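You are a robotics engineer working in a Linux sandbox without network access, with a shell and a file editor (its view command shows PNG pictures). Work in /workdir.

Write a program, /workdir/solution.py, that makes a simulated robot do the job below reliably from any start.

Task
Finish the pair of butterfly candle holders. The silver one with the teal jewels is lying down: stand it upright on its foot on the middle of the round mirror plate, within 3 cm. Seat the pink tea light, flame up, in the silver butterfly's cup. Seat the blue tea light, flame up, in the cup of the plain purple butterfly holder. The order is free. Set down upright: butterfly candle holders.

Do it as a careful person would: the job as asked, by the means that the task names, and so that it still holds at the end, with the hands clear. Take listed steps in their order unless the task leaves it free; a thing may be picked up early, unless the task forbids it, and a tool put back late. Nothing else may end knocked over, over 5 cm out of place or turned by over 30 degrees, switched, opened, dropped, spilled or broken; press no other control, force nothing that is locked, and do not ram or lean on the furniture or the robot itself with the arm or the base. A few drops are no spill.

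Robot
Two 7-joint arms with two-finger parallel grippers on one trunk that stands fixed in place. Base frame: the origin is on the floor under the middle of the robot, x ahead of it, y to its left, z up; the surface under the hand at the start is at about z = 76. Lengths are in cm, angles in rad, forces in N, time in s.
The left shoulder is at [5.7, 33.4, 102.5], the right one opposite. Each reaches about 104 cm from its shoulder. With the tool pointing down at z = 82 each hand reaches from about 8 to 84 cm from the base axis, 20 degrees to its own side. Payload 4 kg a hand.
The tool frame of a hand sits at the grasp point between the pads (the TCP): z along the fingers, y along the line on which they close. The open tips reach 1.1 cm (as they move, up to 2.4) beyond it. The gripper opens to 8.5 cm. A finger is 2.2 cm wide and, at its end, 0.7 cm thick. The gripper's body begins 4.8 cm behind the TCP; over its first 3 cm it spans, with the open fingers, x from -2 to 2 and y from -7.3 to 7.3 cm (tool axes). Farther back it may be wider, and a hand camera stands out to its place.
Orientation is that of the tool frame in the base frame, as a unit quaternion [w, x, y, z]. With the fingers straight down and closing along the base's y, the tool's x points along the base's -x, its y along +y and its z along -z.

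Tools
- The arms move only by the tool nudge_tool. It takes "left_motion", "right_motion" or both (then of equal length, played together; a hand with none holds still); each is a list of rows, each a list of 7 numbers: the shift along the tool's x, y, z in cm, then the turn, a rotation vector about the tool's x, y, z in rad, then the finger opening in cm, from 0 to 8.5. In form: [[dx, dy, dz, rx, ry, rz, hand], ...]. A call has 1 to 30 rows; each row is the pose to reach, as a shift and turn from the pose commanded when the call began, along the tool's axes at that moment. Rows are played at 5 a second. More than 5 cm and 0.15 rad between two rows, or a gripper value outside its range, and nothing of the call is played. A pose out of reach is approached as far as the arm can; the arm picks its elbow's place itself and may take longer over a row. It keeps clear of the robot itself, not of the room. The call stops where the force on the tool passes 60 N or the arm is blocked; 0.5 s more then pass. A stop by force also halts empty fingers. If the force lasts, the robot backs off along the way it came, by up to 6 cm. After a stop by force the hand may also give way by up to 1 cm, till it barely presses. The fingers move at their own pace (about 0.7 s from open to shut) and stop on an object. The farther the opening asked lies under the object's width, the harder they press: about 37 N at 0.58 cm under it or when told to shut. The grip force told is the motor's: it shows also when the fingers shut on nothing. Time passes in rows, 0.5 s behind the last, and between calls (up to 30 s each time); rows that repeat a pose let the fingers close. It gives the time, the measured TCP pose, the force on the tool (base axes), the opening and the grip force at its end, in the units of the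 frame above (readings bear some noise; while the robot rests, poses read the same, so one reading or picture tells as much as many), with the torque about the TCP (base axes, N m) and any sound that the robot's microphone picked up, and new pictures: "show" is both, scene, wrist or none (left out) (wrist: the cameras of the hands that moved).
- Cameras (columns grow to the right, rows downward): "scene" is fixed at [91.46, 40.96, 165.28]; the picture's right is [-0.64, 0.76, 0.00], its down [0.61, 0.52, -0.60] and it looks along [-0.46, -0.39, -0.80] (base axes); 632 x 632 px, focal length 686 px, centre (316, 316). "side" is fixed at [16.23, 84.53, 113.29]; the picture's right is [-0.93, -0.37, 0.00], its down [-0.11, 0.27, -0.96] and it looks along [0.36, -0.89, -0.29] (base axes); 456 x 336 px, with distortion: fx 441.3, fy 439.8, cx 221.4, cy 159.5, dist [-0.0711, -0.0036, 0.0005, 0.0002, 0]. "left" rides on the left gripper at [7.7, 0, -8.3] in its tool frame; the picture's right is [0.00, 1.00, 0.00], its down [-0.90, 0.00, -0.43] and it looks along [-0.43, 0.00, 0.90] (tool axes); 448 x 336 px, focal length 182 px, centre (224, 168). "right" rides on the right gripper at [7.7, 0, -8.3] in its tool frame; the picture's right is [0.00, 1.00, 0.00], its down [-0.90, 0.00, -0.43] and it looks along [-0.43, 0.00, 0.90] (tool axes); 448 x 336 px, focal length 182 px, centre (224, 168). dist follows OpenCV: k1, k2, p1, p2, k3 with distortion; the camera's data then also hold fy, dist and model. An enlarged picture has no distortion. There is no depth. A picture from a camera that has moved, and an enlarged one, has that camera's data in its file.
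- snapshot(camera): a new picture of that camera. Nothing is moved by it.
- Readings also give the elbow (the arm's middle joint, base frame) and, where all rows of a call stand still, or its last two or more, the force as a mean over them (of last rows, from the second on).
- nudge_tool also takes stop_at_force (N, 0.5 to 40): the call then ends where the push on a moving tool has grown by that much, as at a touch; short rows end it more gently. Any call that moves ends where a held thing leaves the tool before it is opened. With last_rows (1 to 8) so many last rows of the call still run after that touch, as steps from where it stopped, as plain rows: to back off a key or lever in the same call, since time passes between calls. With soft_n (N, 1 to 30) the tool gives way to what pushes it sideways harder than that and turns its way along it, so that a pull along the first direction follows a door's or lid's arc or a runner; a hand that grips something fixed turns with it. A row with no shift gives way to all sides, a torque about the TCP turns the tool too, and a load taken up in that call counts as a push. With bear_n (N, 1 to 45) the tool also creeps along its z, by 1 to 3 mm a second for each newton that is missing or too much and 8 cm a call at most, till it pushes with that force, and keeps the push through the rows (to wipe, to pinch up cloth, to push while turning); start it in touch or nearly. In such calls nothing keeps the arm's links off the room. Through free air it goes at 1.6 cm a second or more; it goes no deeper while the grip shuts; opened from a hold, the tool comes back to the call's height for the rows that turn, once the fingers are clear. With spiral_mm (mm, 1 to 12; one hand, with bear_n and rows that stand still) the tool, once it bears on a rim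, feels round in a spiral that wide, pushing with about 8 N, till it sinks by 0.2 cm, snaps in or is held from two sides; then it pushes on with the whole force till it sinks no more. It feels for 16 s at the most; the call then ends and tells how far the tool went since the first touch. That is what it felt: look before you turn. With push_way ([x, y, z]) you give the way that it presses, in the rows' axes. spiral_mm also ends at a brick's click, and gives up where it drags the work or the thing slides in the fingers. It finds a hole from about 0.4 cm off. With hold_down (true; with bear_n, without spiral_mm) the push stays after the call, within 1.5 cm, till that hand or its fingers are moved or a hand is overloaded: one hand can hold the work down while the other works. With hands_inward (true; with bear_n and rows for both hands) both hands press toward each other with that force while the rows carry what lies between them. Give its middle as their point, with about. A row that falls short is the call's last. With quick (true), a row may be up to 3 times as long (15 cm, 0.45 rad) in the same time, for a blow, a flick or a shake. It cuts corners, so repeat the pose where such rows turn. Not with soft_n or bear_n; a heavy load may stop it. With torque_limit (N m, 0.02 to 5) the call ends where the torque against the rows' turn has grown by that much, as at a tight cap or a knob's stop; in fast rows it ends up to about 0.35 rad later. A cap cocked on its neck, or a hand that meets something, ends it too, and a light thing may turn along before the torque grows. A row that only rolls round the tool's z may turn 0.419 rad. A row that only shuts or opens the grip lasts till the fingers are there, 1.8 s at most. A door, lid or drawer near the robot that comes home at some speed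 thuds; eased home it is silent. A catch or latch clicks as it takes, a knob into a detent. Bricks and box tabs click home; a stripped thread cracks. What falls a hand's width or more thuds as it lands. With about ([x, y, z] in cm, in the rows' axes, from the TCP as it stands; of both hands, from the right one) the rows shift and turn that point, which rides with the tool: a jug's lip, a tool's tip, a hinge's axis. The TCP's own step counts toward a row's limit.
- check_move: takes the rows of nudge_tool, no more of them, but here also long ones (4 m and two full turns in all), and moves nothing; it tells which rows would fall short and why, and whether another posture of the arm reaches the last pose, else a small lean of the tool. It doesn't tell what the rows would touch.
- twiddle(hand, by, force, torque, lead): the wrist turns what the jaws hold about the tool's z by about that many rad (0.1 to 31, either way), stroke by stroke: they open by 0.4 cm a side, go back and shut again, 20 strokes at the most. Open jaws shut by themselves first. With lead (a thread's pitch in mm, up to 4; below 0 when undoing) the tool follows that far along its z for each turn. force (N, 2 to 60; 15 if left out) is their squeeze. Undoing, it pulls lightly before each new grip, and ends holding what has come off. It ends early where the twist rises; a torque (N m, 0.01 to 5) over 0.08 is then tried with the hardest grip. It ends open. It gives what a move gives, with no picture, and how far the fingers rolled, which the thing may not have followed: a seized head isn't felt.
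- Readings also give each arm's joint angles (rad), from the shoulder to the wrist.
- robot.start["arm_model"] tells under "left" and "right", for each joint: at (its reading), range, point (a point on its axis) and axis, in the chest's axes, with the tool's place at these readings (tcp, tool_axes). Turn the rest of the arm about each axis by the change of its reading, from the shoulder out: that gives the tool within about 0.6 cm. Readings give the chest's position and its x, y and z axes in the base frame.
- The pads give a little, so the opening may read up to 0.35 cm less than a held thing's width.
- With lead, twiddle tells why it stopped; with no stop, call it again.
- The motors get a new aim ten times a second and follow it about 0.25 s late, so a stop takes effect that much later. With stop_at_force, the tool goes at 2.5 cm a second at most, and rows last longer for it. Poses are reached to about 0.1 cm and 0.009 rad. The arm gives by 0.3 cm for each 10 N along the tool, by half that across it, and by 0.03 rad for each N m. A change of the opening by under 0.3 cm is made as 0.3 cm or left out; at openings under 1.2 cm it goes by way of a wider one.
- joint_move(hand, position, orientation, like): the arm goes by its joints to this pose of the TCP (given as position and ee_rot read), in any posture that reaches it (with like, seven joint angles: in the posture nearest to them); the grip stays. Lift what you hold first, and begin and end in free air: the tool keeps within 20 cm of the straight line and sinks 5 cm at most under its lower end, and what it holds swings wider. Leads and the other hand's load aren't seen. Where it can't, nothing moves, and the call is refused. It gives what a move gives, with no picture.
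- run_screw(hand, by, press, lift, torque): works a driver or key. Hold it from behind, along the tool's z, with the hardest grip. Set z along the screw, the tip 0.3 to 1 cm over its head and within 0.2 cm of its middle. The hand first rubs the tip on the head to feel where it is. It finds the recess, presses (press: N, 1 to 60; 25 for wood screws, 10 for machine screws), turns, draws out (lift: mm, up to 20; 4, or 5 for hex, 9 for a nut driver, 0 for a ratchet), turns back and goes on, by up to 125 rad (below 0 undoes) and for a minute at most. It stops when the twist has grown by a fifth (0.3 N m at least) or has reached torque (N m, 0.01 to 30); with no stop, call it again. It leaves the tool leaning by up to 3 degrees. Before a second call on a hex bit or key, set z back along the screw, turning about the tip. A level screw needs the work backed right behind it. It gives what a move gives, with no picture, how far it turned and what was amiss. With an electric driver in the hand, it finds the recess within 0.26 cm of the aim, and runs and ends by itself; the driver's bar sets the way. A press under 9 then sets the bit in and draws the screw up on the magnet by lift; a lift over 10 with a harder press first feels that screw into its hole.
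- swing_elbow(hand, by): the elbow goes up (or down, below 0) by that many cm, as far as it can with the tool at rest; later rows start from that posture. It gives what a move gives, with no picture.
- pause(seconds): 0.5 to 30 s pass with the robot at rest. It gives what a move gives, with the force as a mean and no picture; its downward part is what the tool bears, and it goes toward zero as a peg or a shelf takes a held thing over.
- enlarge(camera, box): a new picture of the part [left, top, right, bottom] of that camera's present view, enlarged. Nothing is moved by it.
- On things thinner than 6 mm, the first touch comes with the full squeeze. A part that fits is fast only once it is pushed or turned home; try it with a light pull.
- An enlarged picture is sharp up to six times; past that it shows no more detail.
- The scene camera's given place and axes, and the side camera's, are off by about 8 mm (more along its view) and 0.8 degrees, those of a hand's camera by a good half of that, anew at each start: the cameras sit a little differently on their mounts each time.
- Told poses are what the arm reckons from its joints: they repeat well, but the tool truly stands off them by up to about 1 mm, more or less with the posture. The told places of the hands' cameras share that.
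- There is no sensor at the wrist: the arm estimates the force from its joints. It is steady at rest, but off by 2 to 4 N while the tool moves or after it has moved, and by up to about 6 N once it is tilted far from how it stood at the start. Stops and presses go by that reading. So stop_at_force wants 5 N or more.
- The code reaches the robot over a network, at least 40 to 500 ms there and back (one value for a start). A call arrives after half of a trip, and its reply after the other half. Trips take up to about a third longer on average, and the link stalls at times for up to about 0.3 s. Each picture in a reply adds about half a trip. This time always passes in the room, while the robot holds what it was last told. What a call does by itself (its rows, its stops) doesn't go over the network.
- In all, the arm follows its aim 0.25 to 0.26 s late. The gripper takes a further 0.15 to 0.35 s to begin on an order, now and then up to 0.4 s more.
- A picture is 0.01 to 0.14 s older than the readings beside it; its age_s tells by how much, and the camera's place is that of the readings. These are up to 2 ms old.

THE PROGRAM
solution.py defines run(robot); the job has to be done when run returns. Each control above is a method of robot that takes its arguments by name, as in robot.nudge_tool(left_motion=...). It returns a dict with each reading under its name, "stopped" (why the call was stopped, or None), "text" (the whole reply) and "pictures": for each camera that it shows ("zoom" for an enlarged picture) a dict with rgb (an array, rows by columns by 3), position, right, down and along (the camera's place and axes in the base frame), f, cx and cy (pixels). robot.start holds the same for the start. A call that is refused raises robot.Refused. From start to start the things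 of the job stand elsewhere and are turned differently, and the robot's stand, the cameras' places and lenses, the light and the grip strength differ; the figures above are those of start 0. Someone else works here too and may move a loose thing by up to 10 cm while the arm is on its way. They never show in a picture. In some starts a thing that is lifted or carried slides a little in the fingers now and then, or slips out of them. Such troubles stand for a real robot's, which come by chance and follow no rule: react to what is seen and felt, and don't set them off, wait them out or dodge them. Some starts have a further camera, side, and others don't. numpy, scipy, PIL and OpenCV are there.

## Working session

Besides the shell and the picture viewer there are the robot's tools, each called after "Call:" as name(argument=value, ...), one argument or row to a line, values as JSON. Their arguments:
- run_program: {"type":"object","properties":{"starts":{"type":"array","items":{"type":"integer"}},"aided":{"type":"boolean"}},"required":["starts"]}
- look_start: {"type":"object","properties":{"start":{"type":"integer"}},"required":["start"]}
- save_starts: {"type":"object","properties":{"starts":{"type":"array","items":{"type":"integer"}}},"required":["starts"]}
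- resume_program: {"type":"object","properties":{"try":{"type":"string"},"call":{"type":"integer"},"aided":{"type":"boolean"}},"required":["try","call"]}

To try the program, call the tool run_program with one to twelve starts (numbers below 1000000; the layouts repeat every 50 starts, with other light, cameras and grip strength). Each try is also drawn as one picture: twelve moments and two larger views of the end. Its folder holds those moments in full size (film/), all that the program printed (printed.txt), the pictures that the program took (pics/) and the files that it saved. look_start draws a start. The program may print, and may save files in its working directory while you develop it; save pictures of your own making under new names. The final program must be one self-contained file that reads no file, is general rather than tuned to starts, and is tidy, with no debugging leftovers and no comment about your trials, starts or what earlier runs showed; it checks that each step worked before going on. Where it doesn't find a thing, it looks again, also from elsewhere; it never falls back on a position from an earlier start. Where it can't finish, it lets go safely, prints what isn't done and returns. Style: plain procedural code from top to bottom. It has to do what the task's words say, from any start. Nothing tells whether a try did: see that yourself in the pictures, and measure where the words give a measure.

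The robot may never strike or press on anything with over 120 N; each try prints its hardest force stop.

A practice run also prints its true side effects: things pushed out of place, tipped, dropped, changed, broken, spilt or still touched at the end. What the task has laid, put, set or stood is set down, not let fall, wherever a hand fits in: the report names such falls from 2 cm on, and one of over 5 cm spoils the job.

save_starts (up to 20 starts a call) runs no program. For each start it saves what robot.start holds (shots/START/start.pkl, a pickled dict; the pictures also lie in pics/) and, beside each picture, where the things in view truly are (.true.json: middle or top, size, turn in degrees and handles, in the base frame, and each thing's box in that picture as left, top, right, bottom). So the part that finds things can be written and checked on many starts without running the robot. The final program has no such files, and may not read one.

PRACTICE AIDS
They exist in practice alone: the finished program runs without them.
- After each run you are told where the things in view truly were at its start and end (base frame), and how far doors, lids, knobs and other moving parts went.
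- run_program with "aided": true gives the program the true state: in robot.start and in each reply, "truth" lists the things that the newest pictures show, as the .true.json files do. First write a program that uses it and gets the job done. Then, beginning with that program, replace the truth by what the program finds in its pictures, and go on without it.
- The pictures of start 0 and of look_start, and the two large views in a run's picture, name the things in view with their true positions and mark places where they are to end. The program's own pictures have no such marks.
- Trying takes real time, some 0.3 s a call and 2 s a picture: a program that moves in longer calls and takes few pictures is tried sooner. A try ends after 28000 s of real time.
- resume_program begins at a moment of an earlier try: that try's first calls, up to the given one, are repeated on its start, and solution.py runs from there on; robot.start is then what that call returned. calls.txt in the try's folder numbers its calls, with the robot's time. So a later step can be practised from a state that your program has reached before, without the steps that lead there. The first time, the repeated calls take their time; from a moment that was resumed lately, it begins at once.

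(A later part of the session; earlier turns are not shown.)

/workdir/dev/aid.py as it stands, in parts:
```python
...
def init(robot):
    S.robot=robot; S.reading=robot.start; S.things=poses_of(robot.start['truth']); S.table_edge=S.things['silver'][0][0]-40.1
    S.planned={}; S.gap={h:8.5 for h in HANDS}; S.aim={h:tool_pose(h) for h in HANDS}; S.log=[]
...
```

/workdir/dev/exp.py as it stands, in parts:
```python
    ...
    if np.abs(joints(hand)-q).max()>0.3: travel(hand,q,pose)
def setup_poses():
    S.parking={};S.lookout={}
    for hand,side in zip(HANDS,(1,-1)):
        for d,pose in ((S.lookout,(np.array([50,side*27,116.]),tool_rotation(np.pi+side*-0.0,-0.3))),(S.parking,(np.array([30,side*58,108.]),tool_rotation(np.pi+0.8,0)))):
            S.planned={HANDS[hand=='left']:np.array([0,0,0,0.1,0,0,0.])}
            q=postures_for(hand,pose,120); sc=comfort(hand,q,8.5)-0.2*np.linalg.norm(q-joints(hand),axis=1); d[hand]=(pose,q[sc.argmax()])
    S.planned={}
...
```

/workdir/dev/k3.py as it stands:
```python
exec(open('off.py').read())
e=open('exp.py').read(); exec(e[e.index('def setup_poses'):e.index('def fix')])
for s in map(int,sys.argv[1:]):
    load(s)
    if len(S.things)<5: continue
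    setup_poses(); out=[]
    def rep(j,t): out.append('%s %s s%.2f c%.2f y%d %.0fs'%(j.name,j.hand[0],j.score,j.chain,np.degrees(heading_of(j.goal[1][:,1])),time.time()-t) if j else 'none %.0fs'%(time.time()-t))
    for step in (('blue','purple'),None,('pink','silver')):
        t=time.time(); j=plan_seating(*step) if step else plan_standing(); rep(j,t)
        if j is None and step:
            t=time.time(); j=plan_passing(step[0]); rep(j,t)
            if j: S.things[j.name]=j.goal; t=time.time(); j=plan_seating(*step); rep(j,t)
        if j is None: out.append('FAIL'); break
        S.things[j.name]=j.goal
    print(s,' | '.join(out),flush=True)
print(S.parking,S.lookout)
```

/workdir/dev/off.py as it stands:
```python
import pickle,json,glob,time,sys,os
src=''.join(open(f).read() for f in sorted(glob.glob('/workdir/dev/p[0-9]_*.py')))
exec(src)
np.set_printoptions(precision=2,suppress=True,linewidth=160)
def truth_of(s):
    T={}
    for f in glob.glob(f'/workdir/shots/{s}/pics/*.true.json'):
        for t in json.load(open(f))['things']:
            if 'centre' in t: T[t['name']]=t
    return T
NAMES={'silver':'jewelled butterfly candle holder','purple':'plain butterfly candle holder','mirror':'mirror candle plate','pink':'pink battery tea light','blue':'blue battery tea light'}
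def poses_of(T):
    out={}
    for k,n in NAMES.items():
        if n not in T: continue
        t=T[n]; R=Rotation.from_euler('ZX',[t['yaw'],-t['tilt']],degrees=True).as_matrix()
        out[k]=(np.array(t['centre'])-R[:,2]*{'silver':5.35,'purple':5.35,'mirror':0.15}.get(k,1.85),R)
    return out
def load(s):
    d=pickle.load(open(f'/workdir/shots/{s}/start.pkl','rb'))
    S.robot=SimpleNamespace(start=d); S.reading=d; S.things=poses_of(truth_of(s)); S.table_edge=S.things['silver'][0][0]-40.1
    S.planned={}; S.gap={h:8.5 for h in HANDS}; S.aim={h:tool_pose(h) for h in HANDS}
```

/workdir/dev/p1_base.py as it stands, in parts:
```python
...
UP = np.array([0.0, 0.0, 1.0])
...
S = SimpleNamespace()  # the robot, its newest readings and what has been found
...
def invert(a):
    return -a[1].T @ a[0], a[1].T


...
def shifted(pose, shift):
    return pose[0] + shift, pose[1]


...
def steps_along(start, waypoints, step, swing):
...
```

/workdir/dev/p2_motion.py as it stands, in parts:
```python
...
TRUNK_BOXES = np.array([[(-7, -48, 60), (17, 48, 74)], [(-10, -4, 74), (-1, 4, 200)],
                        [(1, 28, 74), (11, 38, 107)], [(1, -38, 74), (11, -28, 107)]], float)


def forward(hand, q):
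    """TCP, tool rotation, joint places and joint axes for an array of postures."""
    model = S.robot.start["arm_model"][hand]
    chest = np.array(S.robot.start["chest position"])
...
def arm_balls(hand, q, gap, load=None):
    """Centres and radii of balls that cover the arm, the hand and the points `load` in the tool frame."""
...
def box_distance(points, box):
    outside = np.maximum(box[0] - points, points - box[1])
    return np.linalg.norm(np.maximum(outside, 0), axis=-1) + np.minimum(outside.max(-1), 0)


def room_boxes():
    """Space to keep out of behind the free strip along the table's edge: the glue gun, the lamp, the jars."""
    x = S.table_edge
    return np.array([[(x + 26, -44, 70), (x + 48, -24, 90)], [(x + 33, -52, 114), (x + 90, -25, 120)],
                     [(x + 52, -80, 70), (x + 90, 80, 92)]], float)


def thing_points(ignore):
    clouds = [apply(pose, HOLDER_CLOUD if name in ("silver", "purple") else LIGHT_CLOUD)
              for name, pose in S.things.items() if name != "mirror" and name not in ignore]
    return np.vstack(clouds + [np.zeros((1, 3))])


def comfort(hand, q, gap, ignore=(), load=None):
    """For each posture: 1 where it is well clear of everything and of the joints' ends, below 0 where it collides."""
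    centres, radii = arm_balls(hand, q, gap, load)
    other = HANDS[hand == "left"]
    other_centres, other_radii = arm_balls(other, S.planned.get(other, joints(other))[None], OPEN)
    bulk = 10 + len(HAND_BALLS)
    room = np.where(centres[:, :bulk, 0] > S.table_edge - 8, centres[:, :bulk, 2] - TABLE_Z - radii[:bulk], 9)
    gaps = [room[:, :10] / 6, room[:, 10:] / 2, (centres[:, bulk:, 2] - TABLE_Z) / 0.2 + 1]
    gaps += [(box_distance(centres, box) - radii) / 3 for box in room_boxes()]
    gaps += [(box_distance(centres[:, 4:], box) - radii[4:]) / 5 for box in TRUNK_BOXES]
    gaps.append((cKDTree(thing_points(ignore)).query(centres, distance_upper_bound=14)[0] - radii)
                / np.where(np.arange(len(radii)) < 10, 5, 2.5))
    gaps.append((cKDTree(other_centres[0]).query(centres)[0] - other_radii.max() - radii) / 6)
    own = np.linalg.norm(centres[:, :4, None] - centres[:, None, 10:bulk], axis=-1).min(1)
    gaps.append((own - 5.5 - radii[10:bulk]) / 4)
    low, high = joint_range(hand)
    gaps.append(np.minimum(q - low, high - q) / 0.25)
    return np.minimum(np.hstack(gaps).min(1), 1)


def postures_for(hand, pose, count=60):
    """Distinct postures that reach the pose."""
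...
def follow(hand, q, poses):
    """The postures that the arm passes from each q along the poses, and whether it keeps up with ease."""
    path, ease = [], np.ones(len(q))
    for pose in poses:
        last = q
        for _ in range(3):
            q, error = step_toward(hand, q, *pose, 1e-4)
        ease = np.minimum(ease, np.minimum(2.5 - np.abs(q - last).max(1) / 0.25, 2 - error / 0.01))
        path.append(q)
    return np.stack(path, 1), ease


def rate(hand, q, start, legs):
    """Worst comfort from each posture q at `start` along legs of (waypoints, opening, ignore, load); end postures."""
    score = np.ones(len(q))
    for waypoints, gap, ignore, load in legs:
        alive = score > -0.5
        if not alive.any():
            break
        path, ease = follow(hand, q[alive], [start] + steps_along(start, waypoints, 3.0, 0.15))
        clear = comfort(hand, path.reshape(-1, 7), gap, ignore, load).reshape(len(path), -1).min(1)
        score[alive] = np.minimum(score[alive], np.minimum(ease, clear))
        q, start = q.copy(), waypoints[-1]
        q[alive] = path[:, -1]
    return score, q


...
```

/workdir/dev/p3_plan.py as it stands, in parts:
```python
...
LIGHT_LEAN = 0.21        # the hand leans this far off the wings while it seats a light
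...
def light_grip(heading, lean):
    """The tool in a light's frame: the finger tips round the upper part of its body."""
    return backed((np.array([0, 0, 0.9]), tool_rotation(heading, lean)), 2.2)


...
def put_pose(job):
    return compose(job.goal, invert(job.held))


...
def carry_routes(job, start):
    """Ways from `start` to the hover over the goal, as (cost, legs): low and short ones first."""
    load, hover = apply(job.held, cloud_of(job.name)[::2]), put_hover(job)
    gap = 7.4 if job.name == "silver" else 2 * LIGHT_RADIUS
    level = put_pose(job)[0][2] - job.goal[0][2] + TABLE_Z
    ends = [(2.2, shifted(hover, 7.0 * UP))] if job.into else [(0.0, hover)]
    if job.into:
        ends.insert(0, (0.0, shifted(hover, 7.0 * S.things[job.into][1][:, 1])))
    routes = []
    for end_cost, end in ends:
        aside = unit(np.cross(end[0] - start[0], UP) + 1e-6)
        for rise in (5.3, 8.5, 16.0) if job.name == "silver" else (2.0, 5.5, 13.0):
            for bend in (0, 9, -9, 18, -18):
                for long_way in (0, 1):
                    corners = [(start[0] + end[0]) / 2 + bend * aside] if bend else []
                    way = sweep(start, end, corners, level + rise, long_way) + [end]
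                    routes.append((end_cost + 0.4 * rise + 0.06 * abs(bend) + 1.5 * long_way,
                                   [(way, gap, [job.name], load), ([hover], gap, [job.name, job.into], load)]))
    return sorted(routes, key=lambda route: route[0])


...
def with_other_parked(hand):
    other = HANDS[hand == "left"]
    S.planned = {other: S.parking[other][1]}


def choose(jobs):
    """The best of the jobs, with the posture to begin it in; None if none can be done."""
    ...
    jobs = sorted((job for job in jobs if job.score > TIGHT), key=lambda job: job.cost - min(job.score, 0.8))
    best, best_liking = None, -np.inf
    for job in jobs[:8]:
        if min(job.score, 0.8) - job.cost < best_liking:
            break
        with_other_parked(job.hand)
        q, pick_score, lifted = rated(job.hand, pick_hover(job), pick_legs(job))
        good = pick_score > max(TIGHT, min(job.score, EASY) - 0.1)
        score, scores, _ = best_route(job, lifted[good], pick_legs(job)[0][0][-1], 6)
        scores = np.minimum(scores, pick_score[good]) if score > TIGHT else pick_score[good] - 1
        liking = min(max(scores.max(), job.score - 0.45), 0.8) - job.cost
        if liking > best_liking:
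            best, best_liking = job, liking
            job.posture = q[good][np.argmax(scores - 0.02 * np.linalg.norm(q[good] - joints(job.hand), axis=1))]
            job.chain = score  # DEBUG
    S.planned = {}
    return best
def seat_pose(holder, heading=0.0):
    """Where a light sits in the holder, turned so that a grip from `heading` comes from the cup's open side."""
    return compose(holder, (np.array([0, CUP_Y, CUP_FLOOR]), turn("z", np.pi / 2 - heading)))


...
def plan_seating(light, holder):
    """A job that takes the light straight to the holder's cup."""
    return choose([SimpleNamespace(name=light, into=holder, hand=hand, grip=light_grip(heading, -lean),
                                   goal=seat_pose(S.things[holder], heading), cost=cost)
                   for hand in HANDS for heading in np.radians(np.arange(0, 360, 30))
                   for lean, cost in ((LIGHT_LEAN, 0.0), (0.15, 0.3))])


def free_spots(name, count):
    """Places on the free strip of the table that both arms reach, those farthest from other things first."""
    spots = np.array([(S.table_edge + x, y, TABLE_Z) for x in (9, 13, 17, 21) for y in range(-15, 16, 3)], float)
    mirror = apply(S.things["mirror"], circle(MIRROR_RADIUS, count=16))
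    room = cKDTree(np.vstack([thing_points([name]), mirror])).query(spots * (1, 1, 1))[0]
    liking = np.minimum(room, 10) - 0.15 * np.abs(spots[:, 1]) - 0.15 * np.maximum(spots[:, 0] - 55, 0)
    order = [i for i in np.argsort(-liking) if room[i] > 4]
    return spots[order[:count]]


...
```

```bash
cd /workdir/dev; python3 - <<'E'
s=open('p2_motion.py').read()
a=s.index('def room_boxes'); b=s.index('def thing_points')
s=s[:a]+s[b:]
s=s.replace('''[(1, 28, 74), (11, 38, 107)], [(1, -38, 74), (11, -28, 107)]], float)
''','''[(1, 28, 74), (11, 38, 107)], [(1, -38, 74), (11, -28, 107)]], float)
# Boxes to keep out of, from the table's near right corner: the glue gun, its stick, the lamp, the trays and jars.
TABLE_BOXES = np.array([[(29.5, 45, 0), (46, 52.5, 13)], [(26.5, 46, 10.5), (31, 48.5, 12)],
                        [(33.5, 32, 38.5), (90, 51, 43)], [(25, 10, 0), (50, 38, 2.5)],
                        [(52, 0, 0), (90, 160, 16)]], float)
''')
s=s.replace("centres[:, :bulk, 0] > S.table_edge - 8","centres[:, :bulk, 0] > S.corner[0] - 8")
s=s.replace("[(box_distance(centres, box) - radii) / 3 for box in room_boxes()]","[(box_distance(centres, S.corner + box) - radii) / 2.5 for box in TABLE_BOXES]")
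s=s.replace('''        alive = score > -0.5
        if not alive.any():
            break
        path, ease = follow(hand, q[alive], [start] + steps_along(start, waypoints, 3.0, 0.15))
        clear = comfort(hand, path.reshape(-1, 7), gap, ignore, load).reshape(len(path), -1).min(1)
        score[alive] = np.minimum(score[alive], np.minimum(ease, clear))
        q, start = q.copy(), waypoints[-1]
        q[alive] = path[:, -1]
''','''        if not (score > 0).any():
            break
        path, ease = follow(hand, q, [start] + steps_along(start, waypoints, 3.0, 0.15))
        score = np.minimum(score, ease)
        alive = score > 0
        if alive.any():
            clear = comfort(hand, path[alive].reshape(-1, 7), gap, ignore, load)
            score[alive] = np.minimum(score[alive], clear.reshape(alive.sum(), -1).min(1))
        q, start = path[:, -1], waypoints[-1]
''')
s=s.replace('''        path.append(q)
    return np.stack(path, 1), ease''','''        path.append(q)
        if ease.max() < 0:
            break
    return np.stack(path, 1), np.maximum(ease, -1)''')
open('p2_motion.py','w').write(s)
s=open('p3_plan.py').read()
s=s.replace("S.table_edge + x","S.corner[0] + x")
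s=s.replace("(0, 9, -9, 18, -18)","(0, 12, -12)").replace("1.5 * long_way","1.0 * long_way").replace("[0][0][-1], 6)","[0][0][-1], 20)")
s=s.replace('''    return choose([SimpleNamespace(name=light, into=holder, hand=hand, grip=light_grip(heading, -lean),
                                   goal=seat_pose(S.things[holder], heading), cost=cost)
                   for hand in HANDS for heading in np.radians(np.arange(0, 360, 30))
                   for lean, cost in ((LIGHT_LEAN, 0.0), (0.15, 0.3))])''','''    styles = ((0, -LIGHT_LEAN, 0.0), (0, -0.15, 0.3), (np.pi, LIGHT_LEAN, 0.35), (np.pi, 0.15, 0.5))
    return choose([SimpleNamespace(name=light, into=holder, hand=hand, grip=light_grip(heading + side, lean),
                                   goal=seat_pose(S.things[holder], heading), cost=cost)
                   for hand in HANDS for heading in np.radians(np.arange(0, 360, 30)) for side, lean, cost in styles])''')
open('p3_plan.py','w').write(s)
for f in('off.py','aid.py'):
    s=open(f).read().replace("S.table_edge=S.things['silver'][0][0]-40.1","S.corner=np.r_[S.things['silver'][0][:2]-(40.1,91.7),76]"); open(f,'w').write(s)
E
sed -i "s/out.append('%s %s s%.2f c%.2f y%d %.0fs'%(j.name,j.hand\[0\],j.score,j.chain,np.degrees(heading_of(j.goal\[1\]\[:,1\]))/out.append('%s %s s%.2f c%.2f k%.2f %.0fs'%(j.name,j.hand[0],j.score,j.chain,j.cost/; /^print(S.parking/d" k3.py
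export OMP_NUM_THREADS=1; (python3 k3.py $(seq 0 2 49) > o1.txt &  python3 k3.py $(seq 1 2 49) > o2.txt; wait); sort -n o1.txt o2.txt | cut -c1-190
```

```text
0 blue l s1.00 c0.97 k0.00 3s | silver r s0.81 c0.81 k0.00 3s | pink r s1.00 c0.86 k0.00 4s
2 blue r s1.00 c0.84 k0.00 3s | silver r s0.81 c0.81 k0.00 4s | pink l s1.00 c1.00 k0.00 6s
4 none 2s | blue l s1.00 c1.00 k0.00 6s | blue r s1.00 c1.00 k0.00 4s | silver r s0.81 c0.81 k0.00 3s | pink r s1.00 c0.90 k0.00 4s
5 none 2s | blue l s1.00 c1.00 k0.00 6s | blue r s1.00 c1.00 k0.00 6s | silver r s0.81 c0.81 k0.00 4s | pink l s0.99 c0.77 k0.00 7s
6 blue r s1.00 c0.00 k0.00 3s | silver r s0.81 c0.81 k0.00 5s | pink r s1.00 c0.86 k0.00 6s
7 blue l s0.83 c1.00 k0.00 7s | silver r s0.81 c-1.00 k0.00 4s | pink l s1.00 c0.94 k0.00 7s
8 blue r s1.00 c0.97 k0.00 4s | silver r s0.81 c0.81 k0.00 3s | pink l s0.94 c0.67 k0.00 4s
9 blue l s1.00 c0.97 k0.00 3s | silver r s0.81 c-0.06 k0.00 5s | pink l s1.00 c1.00 k0.30 5s
10 none 2s | blue l s1.00 c0.98 k0.00 6s | blue r s1.00 c0.84 k0.00 4s | silver r s0.81 c0.81 k0.00 4s | pink l s1.00 c0.91 k0.00 3s
11 blue r s1.00 c0.88 k0.00 9s | silver r s0.81 c0.37 k0.00 6s | pink l s1.00 c0.91 k0.00 3s
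12 blue r s1.00 c0.91 k0.00 5s | silver r s0.81 c0.81 k0.00 3s | pink r s1.00 c0.84 k0.00 3s
13 none 2s | blue l s1.00 c1.00 k0.00 6s | blue r s1.00 c0.85 k0.35 11s | silver r s0.81 c-0.12 k0.00 5s | pink r s1.00 c0.89 k0.00 5s
14 blue l s1.00 c0.94 k0.00 3s | silver r s0.81 c0.81 k0.00 4s | pink l s0.92 c0.91 k0.00 4s
15 blue r s1.00 c0.97 k0.00 3s | silver r s0.81 c0.81 k0.00 4s | pink l s1.00 c1.00 k0.00 6s
16 blue r s1.00 c0.86 k0.00 3s | silver r s0.81 c0.81 k0.00 4s | pink l s1.00 c0.91 k0.00 4s
17 none 2s | blue l s1.00 c1.00 k0.00 5s | blue r s1.00 c0.97 k0.00 4s | silver r s0.81 c0.81 k0.00 3s | pink l s1.00 c0.91 k0.00 4s
18 blue r s1.00 c0.57 k0.00 4s | silver r s0.81 c0.81 k0.00 4s | pink l s1.00 c0.91 k0.00 4s
19 none 2s | blue l s1.00 c1.00 k0.00 5s | blue r s0.73 c0.73 k0.00 4s | silver r s0.81 c0.81 k0.00 4s | pink r s1.00 c0.88 k0.00 5s
20 blue r s0.73 c0.80 k0.00 2s | silver r s0.81 c0.81 k0.00 3s | pink r s1.00 c1.00 k0.00 4s
22 blue l s1.00 c0.97 k0.00 4s | silver r s0.81 c0.81 k0.00 4s | pink l s1.00 c0.91 k0.00 4s
23 blue l s1.00 c0.97 k0.00 3s | silver r s0.81 c0.68 k0.00 6s | pink l s1.00 c0.85 k0.00 7s
25 blue r s1.00 c0.97 k0.00 4s | silver r s0.81 c0.81 k0.00 4s | pink l s1.00 c0.91 k0.00 5s
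26 blue r s1.00 c0.97 k0.00 4s | silver r s0.81 c0.81 k0.00 4s | pink l s1.00 c0.91 k0.00 4s
27 none 3s | blue l s1.00 c1.00 k0.00 6s | blue r s1.00 c0.97 k0.00 4s | silver r s0.81 c0.73 k0.00 6s | pink l s1.00 c0.78 k0.00 7s
28 blue r s1.00 c0.97 k0.00 5s | silver r s0.81 c0.81 k0.00 4s | pink l s1.00 c0.91 k0.00 5s
29 none 2s | blue l s1.00 c1.00 k0.00 6s | blue r s1.00 c0.97 k0.00 4s | silver r s0.81 c0.81 k0.00 4s | pink l s1.00 c0.91 k0.00 4s
30 blue r s1.00 c1.00 k0.00 6s | silver r s0.81 c0.81 k0.00 4s | pink l s1.00 c0.78 k0.00 5s
31 blue r s0.51 c0.81 k0.00 3s | silver r s0.81 c0.64 k0.00 7s | pink l s1.00 c0.91 k0.00 3s
32 blue r s1.00 c0.97 k0.00 3s | silver r s0.81 c0.81 k0.00 4s | pink l s1.00 c0.91 k0.00 4s
34 blue r s1.00 c0.97 k0.00 3s | silver r s0.81 c0.81 k0.00 5s | pink l s1.00 c0.91 k0.00 4s
35 blue r s1.00 c1.00 k0.00 4s | silver r s0.81 c0.81 k0.00 4s | pink r s1.00 c0.89 k0.00 4s
37 blue r s1.00 c0.97 k0.00 5s | silver r s0.81 c0.81 k0.00 4s | pink l s1.00 c0.91 k0.00 4s
38 blue l s1.00 c0.89 k0.00 4s | silver r s0.81 c0.81 k0.00 5s | pink l s1.00 c0.83 k0.00 4s
39 blue r s1.00 c0.93 k0.00 4s | silver r s0.81 c0.81 k0.00 4s | pink l s1.00 c0.91 k0.00 5s
40 blue r s1.00 c0.97 k0.00 4s | silver r s0.81 c0.81 k0.00 4s | pink l s1.00 c0.91 k0.00 5s
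41 blue r s1.00 c0.97 k0.00 4s | silver r s0.81 c0.81 k0.00 4s | pink l s1.00 c0.91 k0.00 6s
42 blue r s0.87 c0.97 k0.00 3s | silver r s0.81 c0.81 k0.00 4s | pink l s1.00 c0.82 k0.00 6s
43 blue r s1.00 c0.91 k0.00 6s | silver r s0.81 c0.81 k0.00 4s | pink r s1.00 c1.00 k0.00 6s
45 blue r s1.00 c0.86 k0.00 5s | silver r s0.81 c-1.00 k0.00 6s | pink r s0.84 c0.76 k0.00 3s
46 none 3s | blue l s1.00 c1.00 k0.00 6s | blue r s1.00 c0.97 k0.00 4s | silver r s0.81 c0.81 k0.00 4s | pink l s1.00 c0.90 k0.00 8s
47 blue r s1.00 c1.00 k0.00 5s | silver r s0.81 c0.81 k0.00 4s | pink r s1.00 c1.00 k0.00 5s
48 none 3s | blue l s1.00 c1.00 k0.00 7s | none 4s | FAIL
49 blue l s1.00 c0.97 k0.00 4s | silver r s0.81 c0.81 k0.00 4s | pink l s1.00 c1.00 k0.00 7s
```

```bash
cd /workdir/dev; cat > k4.py <<'E'
exec(open('off.py').read())
e=open('exp.py').read(); exec(e[e.index('def setup_poses'):e.index('def fix')])
load(48); setup_poses(); with_other_parked('right')
for side,lean in((0,-0.21),(np.pi,0.21),(np.pi,0.15)):
    job=SimpleNamespace(name='blue',into='purple',goal=seat_pose(S.things['purple']),held=invert(light_grip(side,lean)))
    for dz in (0,3,5.5,8,11):
        pose=shifted(put_pose(job),dz*UP); q=postures_for('right',pose); c=comfort('right',q,5,['blue','purple'])
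        C,r=arm_balls('right',q[c.argmax()][None],5)
        print(side,lean,dz,len(q),c.max().round(2),[((box_distance(C,S.corner+b)-r).min().round(1),(box_distance(C,S.corner+b)-r).argmin()) for b in TABLE_BOXES[:3]])
for s in (1,3,21): print([t['name'] for t in json.load(open(f'../shots/{s}/pics/000_scene.true.json'))['things']])
E
python3 k4.py | sed 's/np.float64//g; s/np.int64//g'
```

```text
0 -0.21 0 22 -0.92 [((-2.3), (14)), ((1.8), (14)), ((2.0), (9))]
0 -0.21 3 22 -0.33 [((-0.8), (14)), ((2.2), (18)), ((0.5), (9))]
0 -0.21 5.5 19 0.1 [((1.7), (14)), ((2.8), (23)), ((0.3), (9))]
0 -0.21 8 23 0.1 [((4.2), (14)), ((3.5), (24)), ((0.3), (9))]
0 -0.21 11 23 0.22 [((6.9), (24)), ((4.7), (25)), ((0.5), (9))]
3.141592653589793 0.21 0 29 -0.35 [((-0.9), (16)), ((1.9), (16)), ((2.0), (9))]
3.141592653589793 0.21 3 28 0.12 [((0.3), (16)), ((2.2), (21)), ((0.5), (9))]
3.141592653589793 0.21 5.5 33 0.11 [((2.6), (16)), ((2.8), (26)), ((0.3), (9))]
3.141592653589793 0.21 8 28 0.11 [((5.0), (16)), ((3.5), (27)), ((0.3), (9))]
3.141592653589793 0.21 11 29 0.22 [((6.9), (27)), ((4.7), (28)), ((0.6), (9))]
3.141592653589793 0.15 0 29 -0.09 [((-0.2), (16)), ((2.0), (16)), ((3.4), (9))]
3.141592653589793 0.15 3 28 0.4 [((1.0), (16)), ((2.7), (21)), ((2.3), (9))]
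3.141592653589793 0.15 5.5 27 0.88 [((3.2), (16)), ((3.2), (26)), ((2.2), (9))]
3.141592653589793 0.15 8 30 0.88 [((5.6), (16)), ((3.8), (27)), ((2.2), (9))]
3.141592653589793 0.15 11 30 1.0 [((7.1), (27)), ((4.8), (28)), ((2.5), (9))]
['jewelled butterfly candle holder', 'mirror candle plate', 'pink battery tea light', 'tea light cup', 'blue battery tea light', 'plain holder cup', 'seven-stone rhinestone strip', 'seven-stone rhinestone strip', 'seven-stone rhinestone strip', 'spare rhinestone sheet', 'wax gem picker', 'tweezers leg', 'tweezers', 'seven-stone rhinestone strip', 'seven-stone rhinestone strip', 'seven-stone rhinestone strip']
['jewelled butterfly candle holder', 'mirror candle plate', 'pink battery tea light', 'tea light cup', 'blue battery tea light', 'plain holder cup', 'seven-stone rhinestone strip', 'seven-stone rhinestone strip', 'tweezers leg', 'tweezers', 'seven-stone rhinestone strip', 'wax gem picker', 'spare rhinestone sheet', 'mirror candle plate', 'seven-stone rhinestone strip', 'seven-stone rhinestone strip']
['jewelled butterfly candle holder', 'mirror candle plate', 'pink battery tea light', 'tea light cup', 'blue battery tea light', 'plain holder cup', 'tweezers leg', 'tweezers', 'seven-stone rhinestone strip', 'wax gem picker', 'seven-stone rhinestone strip', 'four-stone rhinestone strip', 'seven-stone rhinestone strip', 'mirror candle plate', 'four-stone rhinestone strip', 'four-stone rhinestone strip']
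```

```bash
cd /workdir/dev; python3 - <<'E'
s=open('p2_motion.py').read()
s=s.replace("[[(29.5, 45, 0), (46, 52.5, 13)], [(26.5, 46, 10.5), (31, 48.5, 12)],\n                        [(33.5","[[(30, 45.3, 0), (37, 50.3, 13)], [(37, 46, 0), (46, 52.5, 13)], [(26.5, 46, 10.5), (31, 48.5, 12)],\n                        [(33.5")
open('p2_motion.py','w').write(s)
s=open('aid.py').read()
s+='''
import builtins
def print(*a,**k):
    with open('log.txt','a') as f: builtins.print(*a,**k,file=f)
'''
open('aid.py','w').write(s)
E
python3 k3.py 48; cd ..; cat dev/p1_base.py dev/p2_motion.py dev/p3_plan.py dev/aid.py dev/exp.py > solution.py
```

```text
48 none 3s | blue l s1.00 c1.00 k0.00 8s | blue r s0.50 c0.50 k0.50 6s | silver r s0.81 c0.81 k0.00 4s | pink l s1.00 c0.91 k0.00 4s
```

Call:
run_program(
  starts=[0,2,4,7,9,13],
  aided=true,
)

```text
start 0: the program ran to its end; ended at 254 s after 141 calls; force stops 0; side effects: none; picture: runs/010_start0/film.png
truly, at the start (base frame, cm): jewelled butterfly candle holder middle [77.9, 10.3, 77.8], turned 154.0 degrees; mirror candle plate top [54.2, -11.4, 76.3], turned 101.0 degrees; pink battery tea light middle [42.7, -3.3, 77.8], turned 115.0 degrees; tea light cup top [80.1, 14.7, 79.0], turned 154.0 degrees; blue battery tea light middle [47.4, 38.6, 77.8], turned -178.0 degrees; plain holder cup top [50.6, -26.5, 76.4], turned 0.0 degrees; plain butterfly candle holder middle [50.5, -27.3, 81.4], turned -8.0 degrees; hot glue stick middle [71.9, -29.0, 87.3], turned 10.0 degrees; mirror candle plate middle [54.2, -11.4, 76.1], turned 101.0 degrees; glue gun switch middle [73.9, -28.6, 89.3], slid to 0.0 (shut 0.0, open 0.7); glue gun trigger middle [75.8, -28.3, 83.8], slid to -0.0 (shut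 0.0, open 0.8); cordless glue gun middle [77.6, -28.0, 82.5], turned 10.0 degrees; hot glue stick middle [71.7, -12.3, 76.5], turned 123.0 degrees; hot glue stick middle [72.7, -11.6, 76.5], turned 128.0 degrees; seven-stone rhinestone strip middle [69.0, 39.1, 76.1], turned -86.0 degrees; tweezers leg middle [72.0, 28.3, 76.4], turned to -0.0 degrees (shut 0.0, open 4.0)
truly, at the end (base frame, cm): jewelled butterfly candle holder middle [54.3, -11.4, 81.7], turned -165.0 degrees; mirror candle plate top [54.2, -11.4, 76.3], turned 101.0 degrees; pink battery tea light middle [54.6, -12.3, 78.5], turned -137.0 degrees; tea light cup top [54.5, -12.2, 76.7], turned -165.0 degrees; blue battery tea light middle [50.6, -26.6, 78.2], turned 83.0 degrees; plain holder cup top [50.6, -26.5, 76.4], turned 0.0 degrees; glue gun switch middle [73.9, -28.6, 89.3], slid to 0.0 (shut 0.0, open 0.7); hot glue stick middle [71.9, -29.0, 87.3], turned 10.0 degrees; plain butterfly candle holder middle [50.5, -27.3, 81.4], turned -8.0 degrees; lamp arm middle [87.9, -36.1, 117.2], turned to 0.0 degrees (shut -60.0, open 60.0); glue gun trigger middle [75.8, -28.3, 83.8], slid to -0.0 (shut 0.0, open 0.8); cordless glue gun middle [77.6, -28.0, 82.5], turned 10.0 degrees; mirror candle plate middle [54.2, -11.4, 76.1], turned 101.0 degrees
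truly, parts that move: glue gun switch slides from 0 (shut) to 7 (open) mm: 0 at the start, 0 to 0 on the way, 0 at the end; glue gun trigger slides from 0 (shut) to 8 (open) mm: -0 at the start, -0 to -0 on the way, -0 at the end; tweezers leg turns from 0 (shut) to 4 (open) degrees: -0 at the start, -0 to -0 on the way, -0 at the end; lamp arm turns from -60 (shut) to 60 (open) degrees: 0 at the start, 0 to 0 on the way, 0 at the end

start 2: the program ran to its end; ended at 251 s after 114 calls; force stops 0; side effects: none; picture: runs/010_start2/film.png
truly, at the start (base frame, cm): jewelled butterfly candle holder middle [77.9, 5.3, 77.8], turned 154.0 degrees; mirror candle plate top [47.3, -11.4, 76.3], turned -156.0 degrees; pink battery tea light middle [55.7, 25.2, 77.8], turned 84.0 degrees; tea light cup top [80.1, 9.7, 79.0], turned 154.0 degrees; blue battery tea light middle [49.1, 28.0, 77.8], turned 53.0 degrees; plain holder cup top [50.6, -46.3, 76.4], turned 150.0 degrees; mirror candle plate middle [47.3, -11.4, 76.1], turned -156.0 degrees; tweezers leg middle [72.0, 23.4, 76.4], turned to -0.0 degrees (shut 0.0, open 4.0); tweezers middle [72.7, 22.9, 76.5], turned 7.0 degrees; wax gem picker middle [74.0, 26.5, 76.3], turned -4.0 degrees; hot glue stick middle [71.9, -34.0, 87.3], turned 10.0 degrees; glue gun switch middle [73.9, -33.6, 89.3], slid to 0.0 (shut 0.0, open 0.7); spare rhinestone sheet middle [74.0, 34.5, 76.0], turned -86.0 degrees; plain butterfly candle holder middle [51.1, -45.7, 81.4], turned 142.0 degrees; large rhinestone sheet middle [76.5, 15.0, 76.0], turned -72.0 degrees; hot glue stick middle [71.7, -17.3, 76.5], turned 123.0 degrees
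truly, at the end (base frame, cm): jewelled butterfly candle holder middle [47.3, -11.4, 81.7], turned -166.0 degrees; mirror candle plate top [47.3, -11.4, 76.3], turned -156.0 degrees; pink battery tea light middle [47.5, -12.2, 78.5], turned -86.0 degrees; tea light cup top [47.5, -12.1, 76.7], turned -166.0 degrees; blue battery tea light middle [50.6, -46.3, 78.2], turned 85.0 degrees; plain holder cup top [50.6, -46.3, 76.4], turned 150.0 degrees; glue gun switch middle [73.9, -33.6, 89.3], slid to 0.0 (shut 0.0, open 0.7); hot glue stick middle [71.9, -34.0, 87.3], turned 10.0 degrees; lamp arm middle [87.9, -41.1, 117.2], turned to 0.0 degrees (shut -60.0, open 60.0); glue gun trigger middle [75.8, -33.3, 83.8], slid to -0.0 (shut 0.0, open 0.8); plain butterfly candle holder middle [51.1, -45.7, 81.4], turned 142.0 degrees; cordless glue gun middle [77.7, -32.9, 82.5], turned 10.0 degrees; mirror candle plate middle [47.3, -11.4, 76.1], turned -156.0 degrees
truly, parts that move: tweezers leg turns from 0 (shut) to 4 (open) degrees: -0 at the start, -0 to -0 on the way, -0 at the end; glue gun switch slides from 0 (shut) to 7 (open) mm: 0 at the start, 0 to 0 on the way, 0 at the end; lamp arm turns from -60 (shut) to 60 (open) degrees: 0 at the start, 0 to 0 on the way, 0 at the end; glue gun trigger slides from 0 (shut) to 8 (open) mm: -0 at the start, -0 to -0 on the way, -0 at the end

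start 4: the program ran to its end; ended at 136 s after 65 calls; force stops 0; side effects: none; picture: runs/010_start4/film.png
truly, at the start (base frame, cm): jewelled butterfly candle holder middle [77.9, 0.3, 77.8], turned 154.0 degrees; mirror candle plate top [48.8, -15.2, 76.3], turned 153.0 degrees; pink battery tea light middle [52.5, 0.8, 77.8], turned 73.0 degrees; tea light cup top [80.1, 4.7, 79.0], turned 154.0 degrees; blue battery tea light middle [47.2, 39.2, 77.8], turned 169.0 degrees; plain holder cup top [46.3, -41.4, 76.4], turned -171.0 degrees; mirror candle plate middle [48.8, -15.2, 76.1], turned 153.0 degrees; plain butterfly candle holder middle [46.3, -40.6, 81.4], turned -179.0 degrees; hot glue stick middle [71.9, -39.0, 87.3], turned 10.0 degrees; glue gun switch middle [73.9, -38.6, 89.3], slid to 0.0 (shut 0.0, open 0.7); hot glue stick middle [71.7, -22.3, 76.5], turned 123.0 degrees; hot glue stick middle [72.7, -21.6, 76.5], turned 128.0 degrees; seven-stone rhinestone strip middle [69.0, 29.1, 76.1], turned -86.0 degrees; glue gun trigger middle [75.8, -38.3, 83.8], slid to -0.0 (shut 0.0, open 0.8); seven-stone rhinestone strip middle [71.0, 29.3, 76.1], turned -86.0 degrees; cordless glue gun middle [77.6, -38.0, 82.5], turned 10.0 degrees
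truly, at the end (base frame, cm): jewelled butterfly candle holder middle [77.9, 0.3, 77.8], turned 154.0 degrees; mirror candle plate top [48.8, -15.2, 76.3], turned 153.0 degrees; pink battery tea light middle [52.5, 0.8, 77.8], turned 73.0 degrees; tea light cup top [80.1, 4.7, 79.0], turned 154.0 degrees; blue battery tea light middle [50.6, 8.3, 77.9], turned 129.0 degrees; plain holder cup top [46.3, -41.4, 76.4], turned -171.0 degrees; glue gun switch middle [73.9, -38.6, 89.3], slid to 0.0 (shut 0.0, open 0.7); hot glue stick middle [71.9, -39.0, 87.3], turned 10.0 degrees; plain butterfly candle holder middle [46.3, -40.6, 81.4], turned -179.0 degrees; mirror candle plate middle [48.8, -15.2, 76.1], turned 153.0 degrees; lamp arm middle [87.9, -46.1, 117.2], turned to 0.0 degrees (shut -60.0, open 60.0); glue gun trigger middle [75.8, -38.3, 83.8], slid to -0.0 (shut 0.0, open 0.8); cordless glue gun middle [77.6, -38.0, 82.5], turned 10.0 degrees; seven-stone rhinestone strip middle [69.0, 29.1, 76.1], turned -86.0 degrees
truly, parts that move: glue gun switch slides from 0 (shut) to 7 (open) mm: 0 at the start, 0 to 0 on the way, 0 at the end; glue gun trigger slides from 0 (shut) to 8 (open) mm: -0 at the start, -0 to -0 on the way, -0 at the end; lamp arm turns from -60 (shut) to 60 (open) degrees: 0 at the start, 0 to 0 on the way, 0 at the end; tweezers leg turns from 0 (shut) to 4 (open) degrees: -0 at the start, -0 to -0 on the way, -0 at the end

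start 7: the program ran to its end; ended at 265 s after 113 calls; force stops 0; side effects: none; picture: runs/010_start7/film.png
truly, at the start (base frame, cm): jewelled butterfly candle holder middle [77.9, 10.3, 77.8], turned 154.0 degrees; mirror candle plate top [56.0, 0.0, 76.3], turned -90.0 degrees; pink battery tea light middle [47.0, 9.9, 77.8], turned 96.0 degrees; tea light cup top [80.1, 14.7, 79.0], turned 154.0 degrees; blue battery tea light middle [48.3, 18.1, 77.8], turned -171.0 degrees; plain holder cup top [54.1, -14.2, 76.4], turned 163.0 degrees; plain butterfly candle holder middle [54.4, -13.5, 81.4], turned 155.0 degrees; hot glue stick middle [71.9, -29.0, 87.3], turned 10.0 degrees; glue gun switch middle [73.9, -28.6, 89.3], slid to 0.0 (shut 0.0, open 0.7); mirror candle plate middle [56.0, 0.0, 76.1], turned -90.0 degrees; hot glue stick middle [71.7, -12.3, 76.5], turned 123.0 degrees; glue gun trigger middle [75.8, -28.3, 83.8], slid to -0.0 (shut 0.0, open 0.8); hot glue stick middle [72.7, -11.6, 76.5], turned 128.0 degrees; cordless glue gun middle [77.7, -27.9, 82.5], turned 10.0 degrees; tweezers leg middle [72.0, 28.4, 76.4], turned to -0.0 degrees (shut 0.0, open 4.0); tweezers middle [72.7, 27.9, 76.5], turned 7.0 degrees
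truly, at the end (base frame, cm): jewelled butterfly candle holder middle [55.8, -0.3, 81.7], turned -96.0 degrees; mirror candle plate top [56.0, 0.0, 76.3], turned -90.0 degrees; pink battery tea light middle [56.6, -0.4, 78.5], turned 5.0 degrees; tea light cup top [56.6, -0.3, 76.7], turned -96.0 degrees; blue battery tea light middle [54.1, -14.3, 78.2], turned -113.0 degrees; plain holder cup top [54.1, -14.2, 76.4], turned 163.0 degrees; glue gun switch middle [73.9, -28.6, 89.3], slid to 0.0 (shut 0.0, open 0.7); hot glue stick middle [71.9, -29.0, 87.3], turned 10.0 degrees; lamp arm middle [87.9, -36.1, 117.2], turned to 0.0 degrees (shut -60.0, open 60.0); plain butterfly candle holder middle [54.4, -13.5, 81.4], turned 155.0 degrees; glue gun trigger middle [75.8, -28.3, 83.8], slid to -0.0 (shut 0.0, open 0.8); cordless glue gun middle [77.7, -27.9, 82.5], turned 10.0 degrees
truly, parts that move: glue gun switch slides from 0 (shut) to 7 (open) mm: 0 at the start, 0 to 0 on the way, 0 at the end; glue gun trigger slides from 0 (shut) to 8 (open) mm: -0 at the start, -0 to -0 on the way, -0 at the end; tweezers leg turns from 0 (shut) to 4 (open) degrees: -0 at the start, -0 to -0 on the way, -0 at the end; lamp arm turns from -60 (shut) to 60 (open) degrees: 0 at the start, 0 to 0 on the way, 0 at the end

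start 9: the program ran to its end; ended at 276 s after 128 calls; force stops 0; side effects: none; picture: runs/010_start9/film.png
truly, at the start (base frame, cm): jewelled butterfly candle holder middle [82.9, 5.3, 77.8], turned 154.0 degrees; mirror candle plate top [59.4, -2.6, 76.3], turned -38.0 degrees; pink battery tea light middle [66.1, 32.0, 77.8], turned -4.0 degrees; tea light cup top [85.1, 9.7, 79.0], turned 154.0 degrees; blue battery tea light middle [57.4, 41.2, 77.8], turned 114.0 degrees; plain holder cup top [50.4, -29.1, 76.4], turned 32.0 degrees; plain butterfly candle holder middle [50.7, -29.8, 81.4], turned 24.0 degrees; mirror candle plate middle [59.4, -2.6, 76.1], turned -38.0 degrees; hot glue stick middle [76.9, -34.0, 87.3], turned 10.0 degrees; hot glue stick middle [76.7, -17.3, 76.5], turned 123.0 degrees; hot glue stick middle [77.7, -16.6, 76.5], turned 128.0 degrees; glue gun trigger middle [80.8, -33.3, 83.8], slid to -0.0 (shut 0.0, open 0.8); cordless glue gun middle [82.6, -33.0, 82.5], turned 10.0 degrees; silicone glue mat middle [81.7, -29.4, 76.1], turned -88.0 degrees
truly, at the end (base frame, cm): jewelled butterfly candle holder middle [59.5, -2.8, 81.7], turned -150.0 degrees; mirror candle plate top [59.4, -2.6, 76.3], turned -38.0 degrees; pink battery tea light middle [59.9, -3.6, 78.5], turned -60.0 degrees; tea light cup top [59.9, -3.4, 76.7], turned -150.0 degrees; blue battery tea light middle [50.3, -29.1, 78.2], turned 114.0 degrees; plain holder cup top [50.4, -29.1, 76.4], turned 32.0 degrees; plain butterfly candle holder middle [50.7, -29.8, 81.4], turned 24.0 degrees; hot glue stick middle [76.9, -34.0, 87.3], turned 10.0 degrees
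truly, parts that move: glue gun trigger slides from 0 (shut) to 8 (open) mm: -0 at the start, -0 to -0 on the way, -0 at the end; tweezers leg turns from 0 (shut) to 4 (open) degrees: -0 at the start, -0 to -0 on the way, -0 at the end; glue gun switch slides from 0 (shut) to 7 (open) mm: 0 at the start, 0 to 0 on the way, 0 at the end; lamp arm turns from -60 (shut) to 60 (open) degrees: 0 at the start, 0 to 0 on the way, 0 at the end

start 13: the program ran to its end; ended at 320 s after 162 calls; force stops 0; side effects: none; picture: runs/010_start13/film.png
truly, at the start (base frame, cm): jewelled butterfly candle holder middle [82.9, 5.3, 77.8], turned 154.0 degrees; mirror candle plate top [64.9, -9.5, 76.3], turned -93.0 degrees; pink battery tea light middle [62.2, 5.2, 77.8], turned -165.0 degrees; tea light cup top [85.1, 9.7, 79.0], turned 154.0 degrees; blue battery tea light middle [52.7, 31.5, 77.8], turned 4.0 degrees; plain holder cup top [59.3, -33.8, 76.4], turned -79.0 degrees; plain butterfly candle holder middle [58.5, -33.8, 81.4], turned -87.0 degrees; mirror candle plate middle [64.9, -9.5, 76.1], turned -93.0 degrees; hot glue stick middle [76.9, -34.0, 87.3], turned 10.0 degrees; hot glue stick middle [76.7, -17.3, 76.5], turned 123.0 degrees; hot glue stick middle [77.7, -16.6, 76.5], turned 128.0 degrees
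truly, at the end (base frame, cm): jewelled butterfly candle holder middle [64.9, -9.4, 81.7], turned -120.0 degrees; mirror candle plate top [64.9, -9.5, 76.3], turned -93.0 degrees; pink battery tea light middle [65.7, -9.9, 78.5], turned -31.0 degrees; tea light cup top [65.6, -9.8, 76.7], turned -120.0 degrees; blue battery tea light middle [59.4, -33.7, 78.2], turned 4.0 degrees; plain holder cup top [59.3, -33.8, 76.4], turned -79.0 degrees; plain butterfly candle holder middle [58.5, -33.8, 81.4], turned -87.0 degrees; hot glue stick middle [76.9, -34.0, 87.3], turned 10.0 degrees; glue gun trigger middle [80.8, -33.3, 83.8], slid to -0.0 (shut 0.0, open 0.8)
truly, parts that move: tweezers leg turns from 0 (shut) to 4 (open) degrees: -0 at the start, -0 to -0 on the way, -0 at the end; glue gun trigger slides from 0 (shut) to 8 (open) mm: -0 at the start, -0 to -0 on the way, -0 at the end; lamp arm turns from -60 (shut) to 60 (open) degrees: 0 at the start, 0 to 0 on the way, 0 at the end; glue gun switch slides from 0 (shut) to 7 (open) mm: 0 at the start, 0 to 0 on the way, 0 at the end
```

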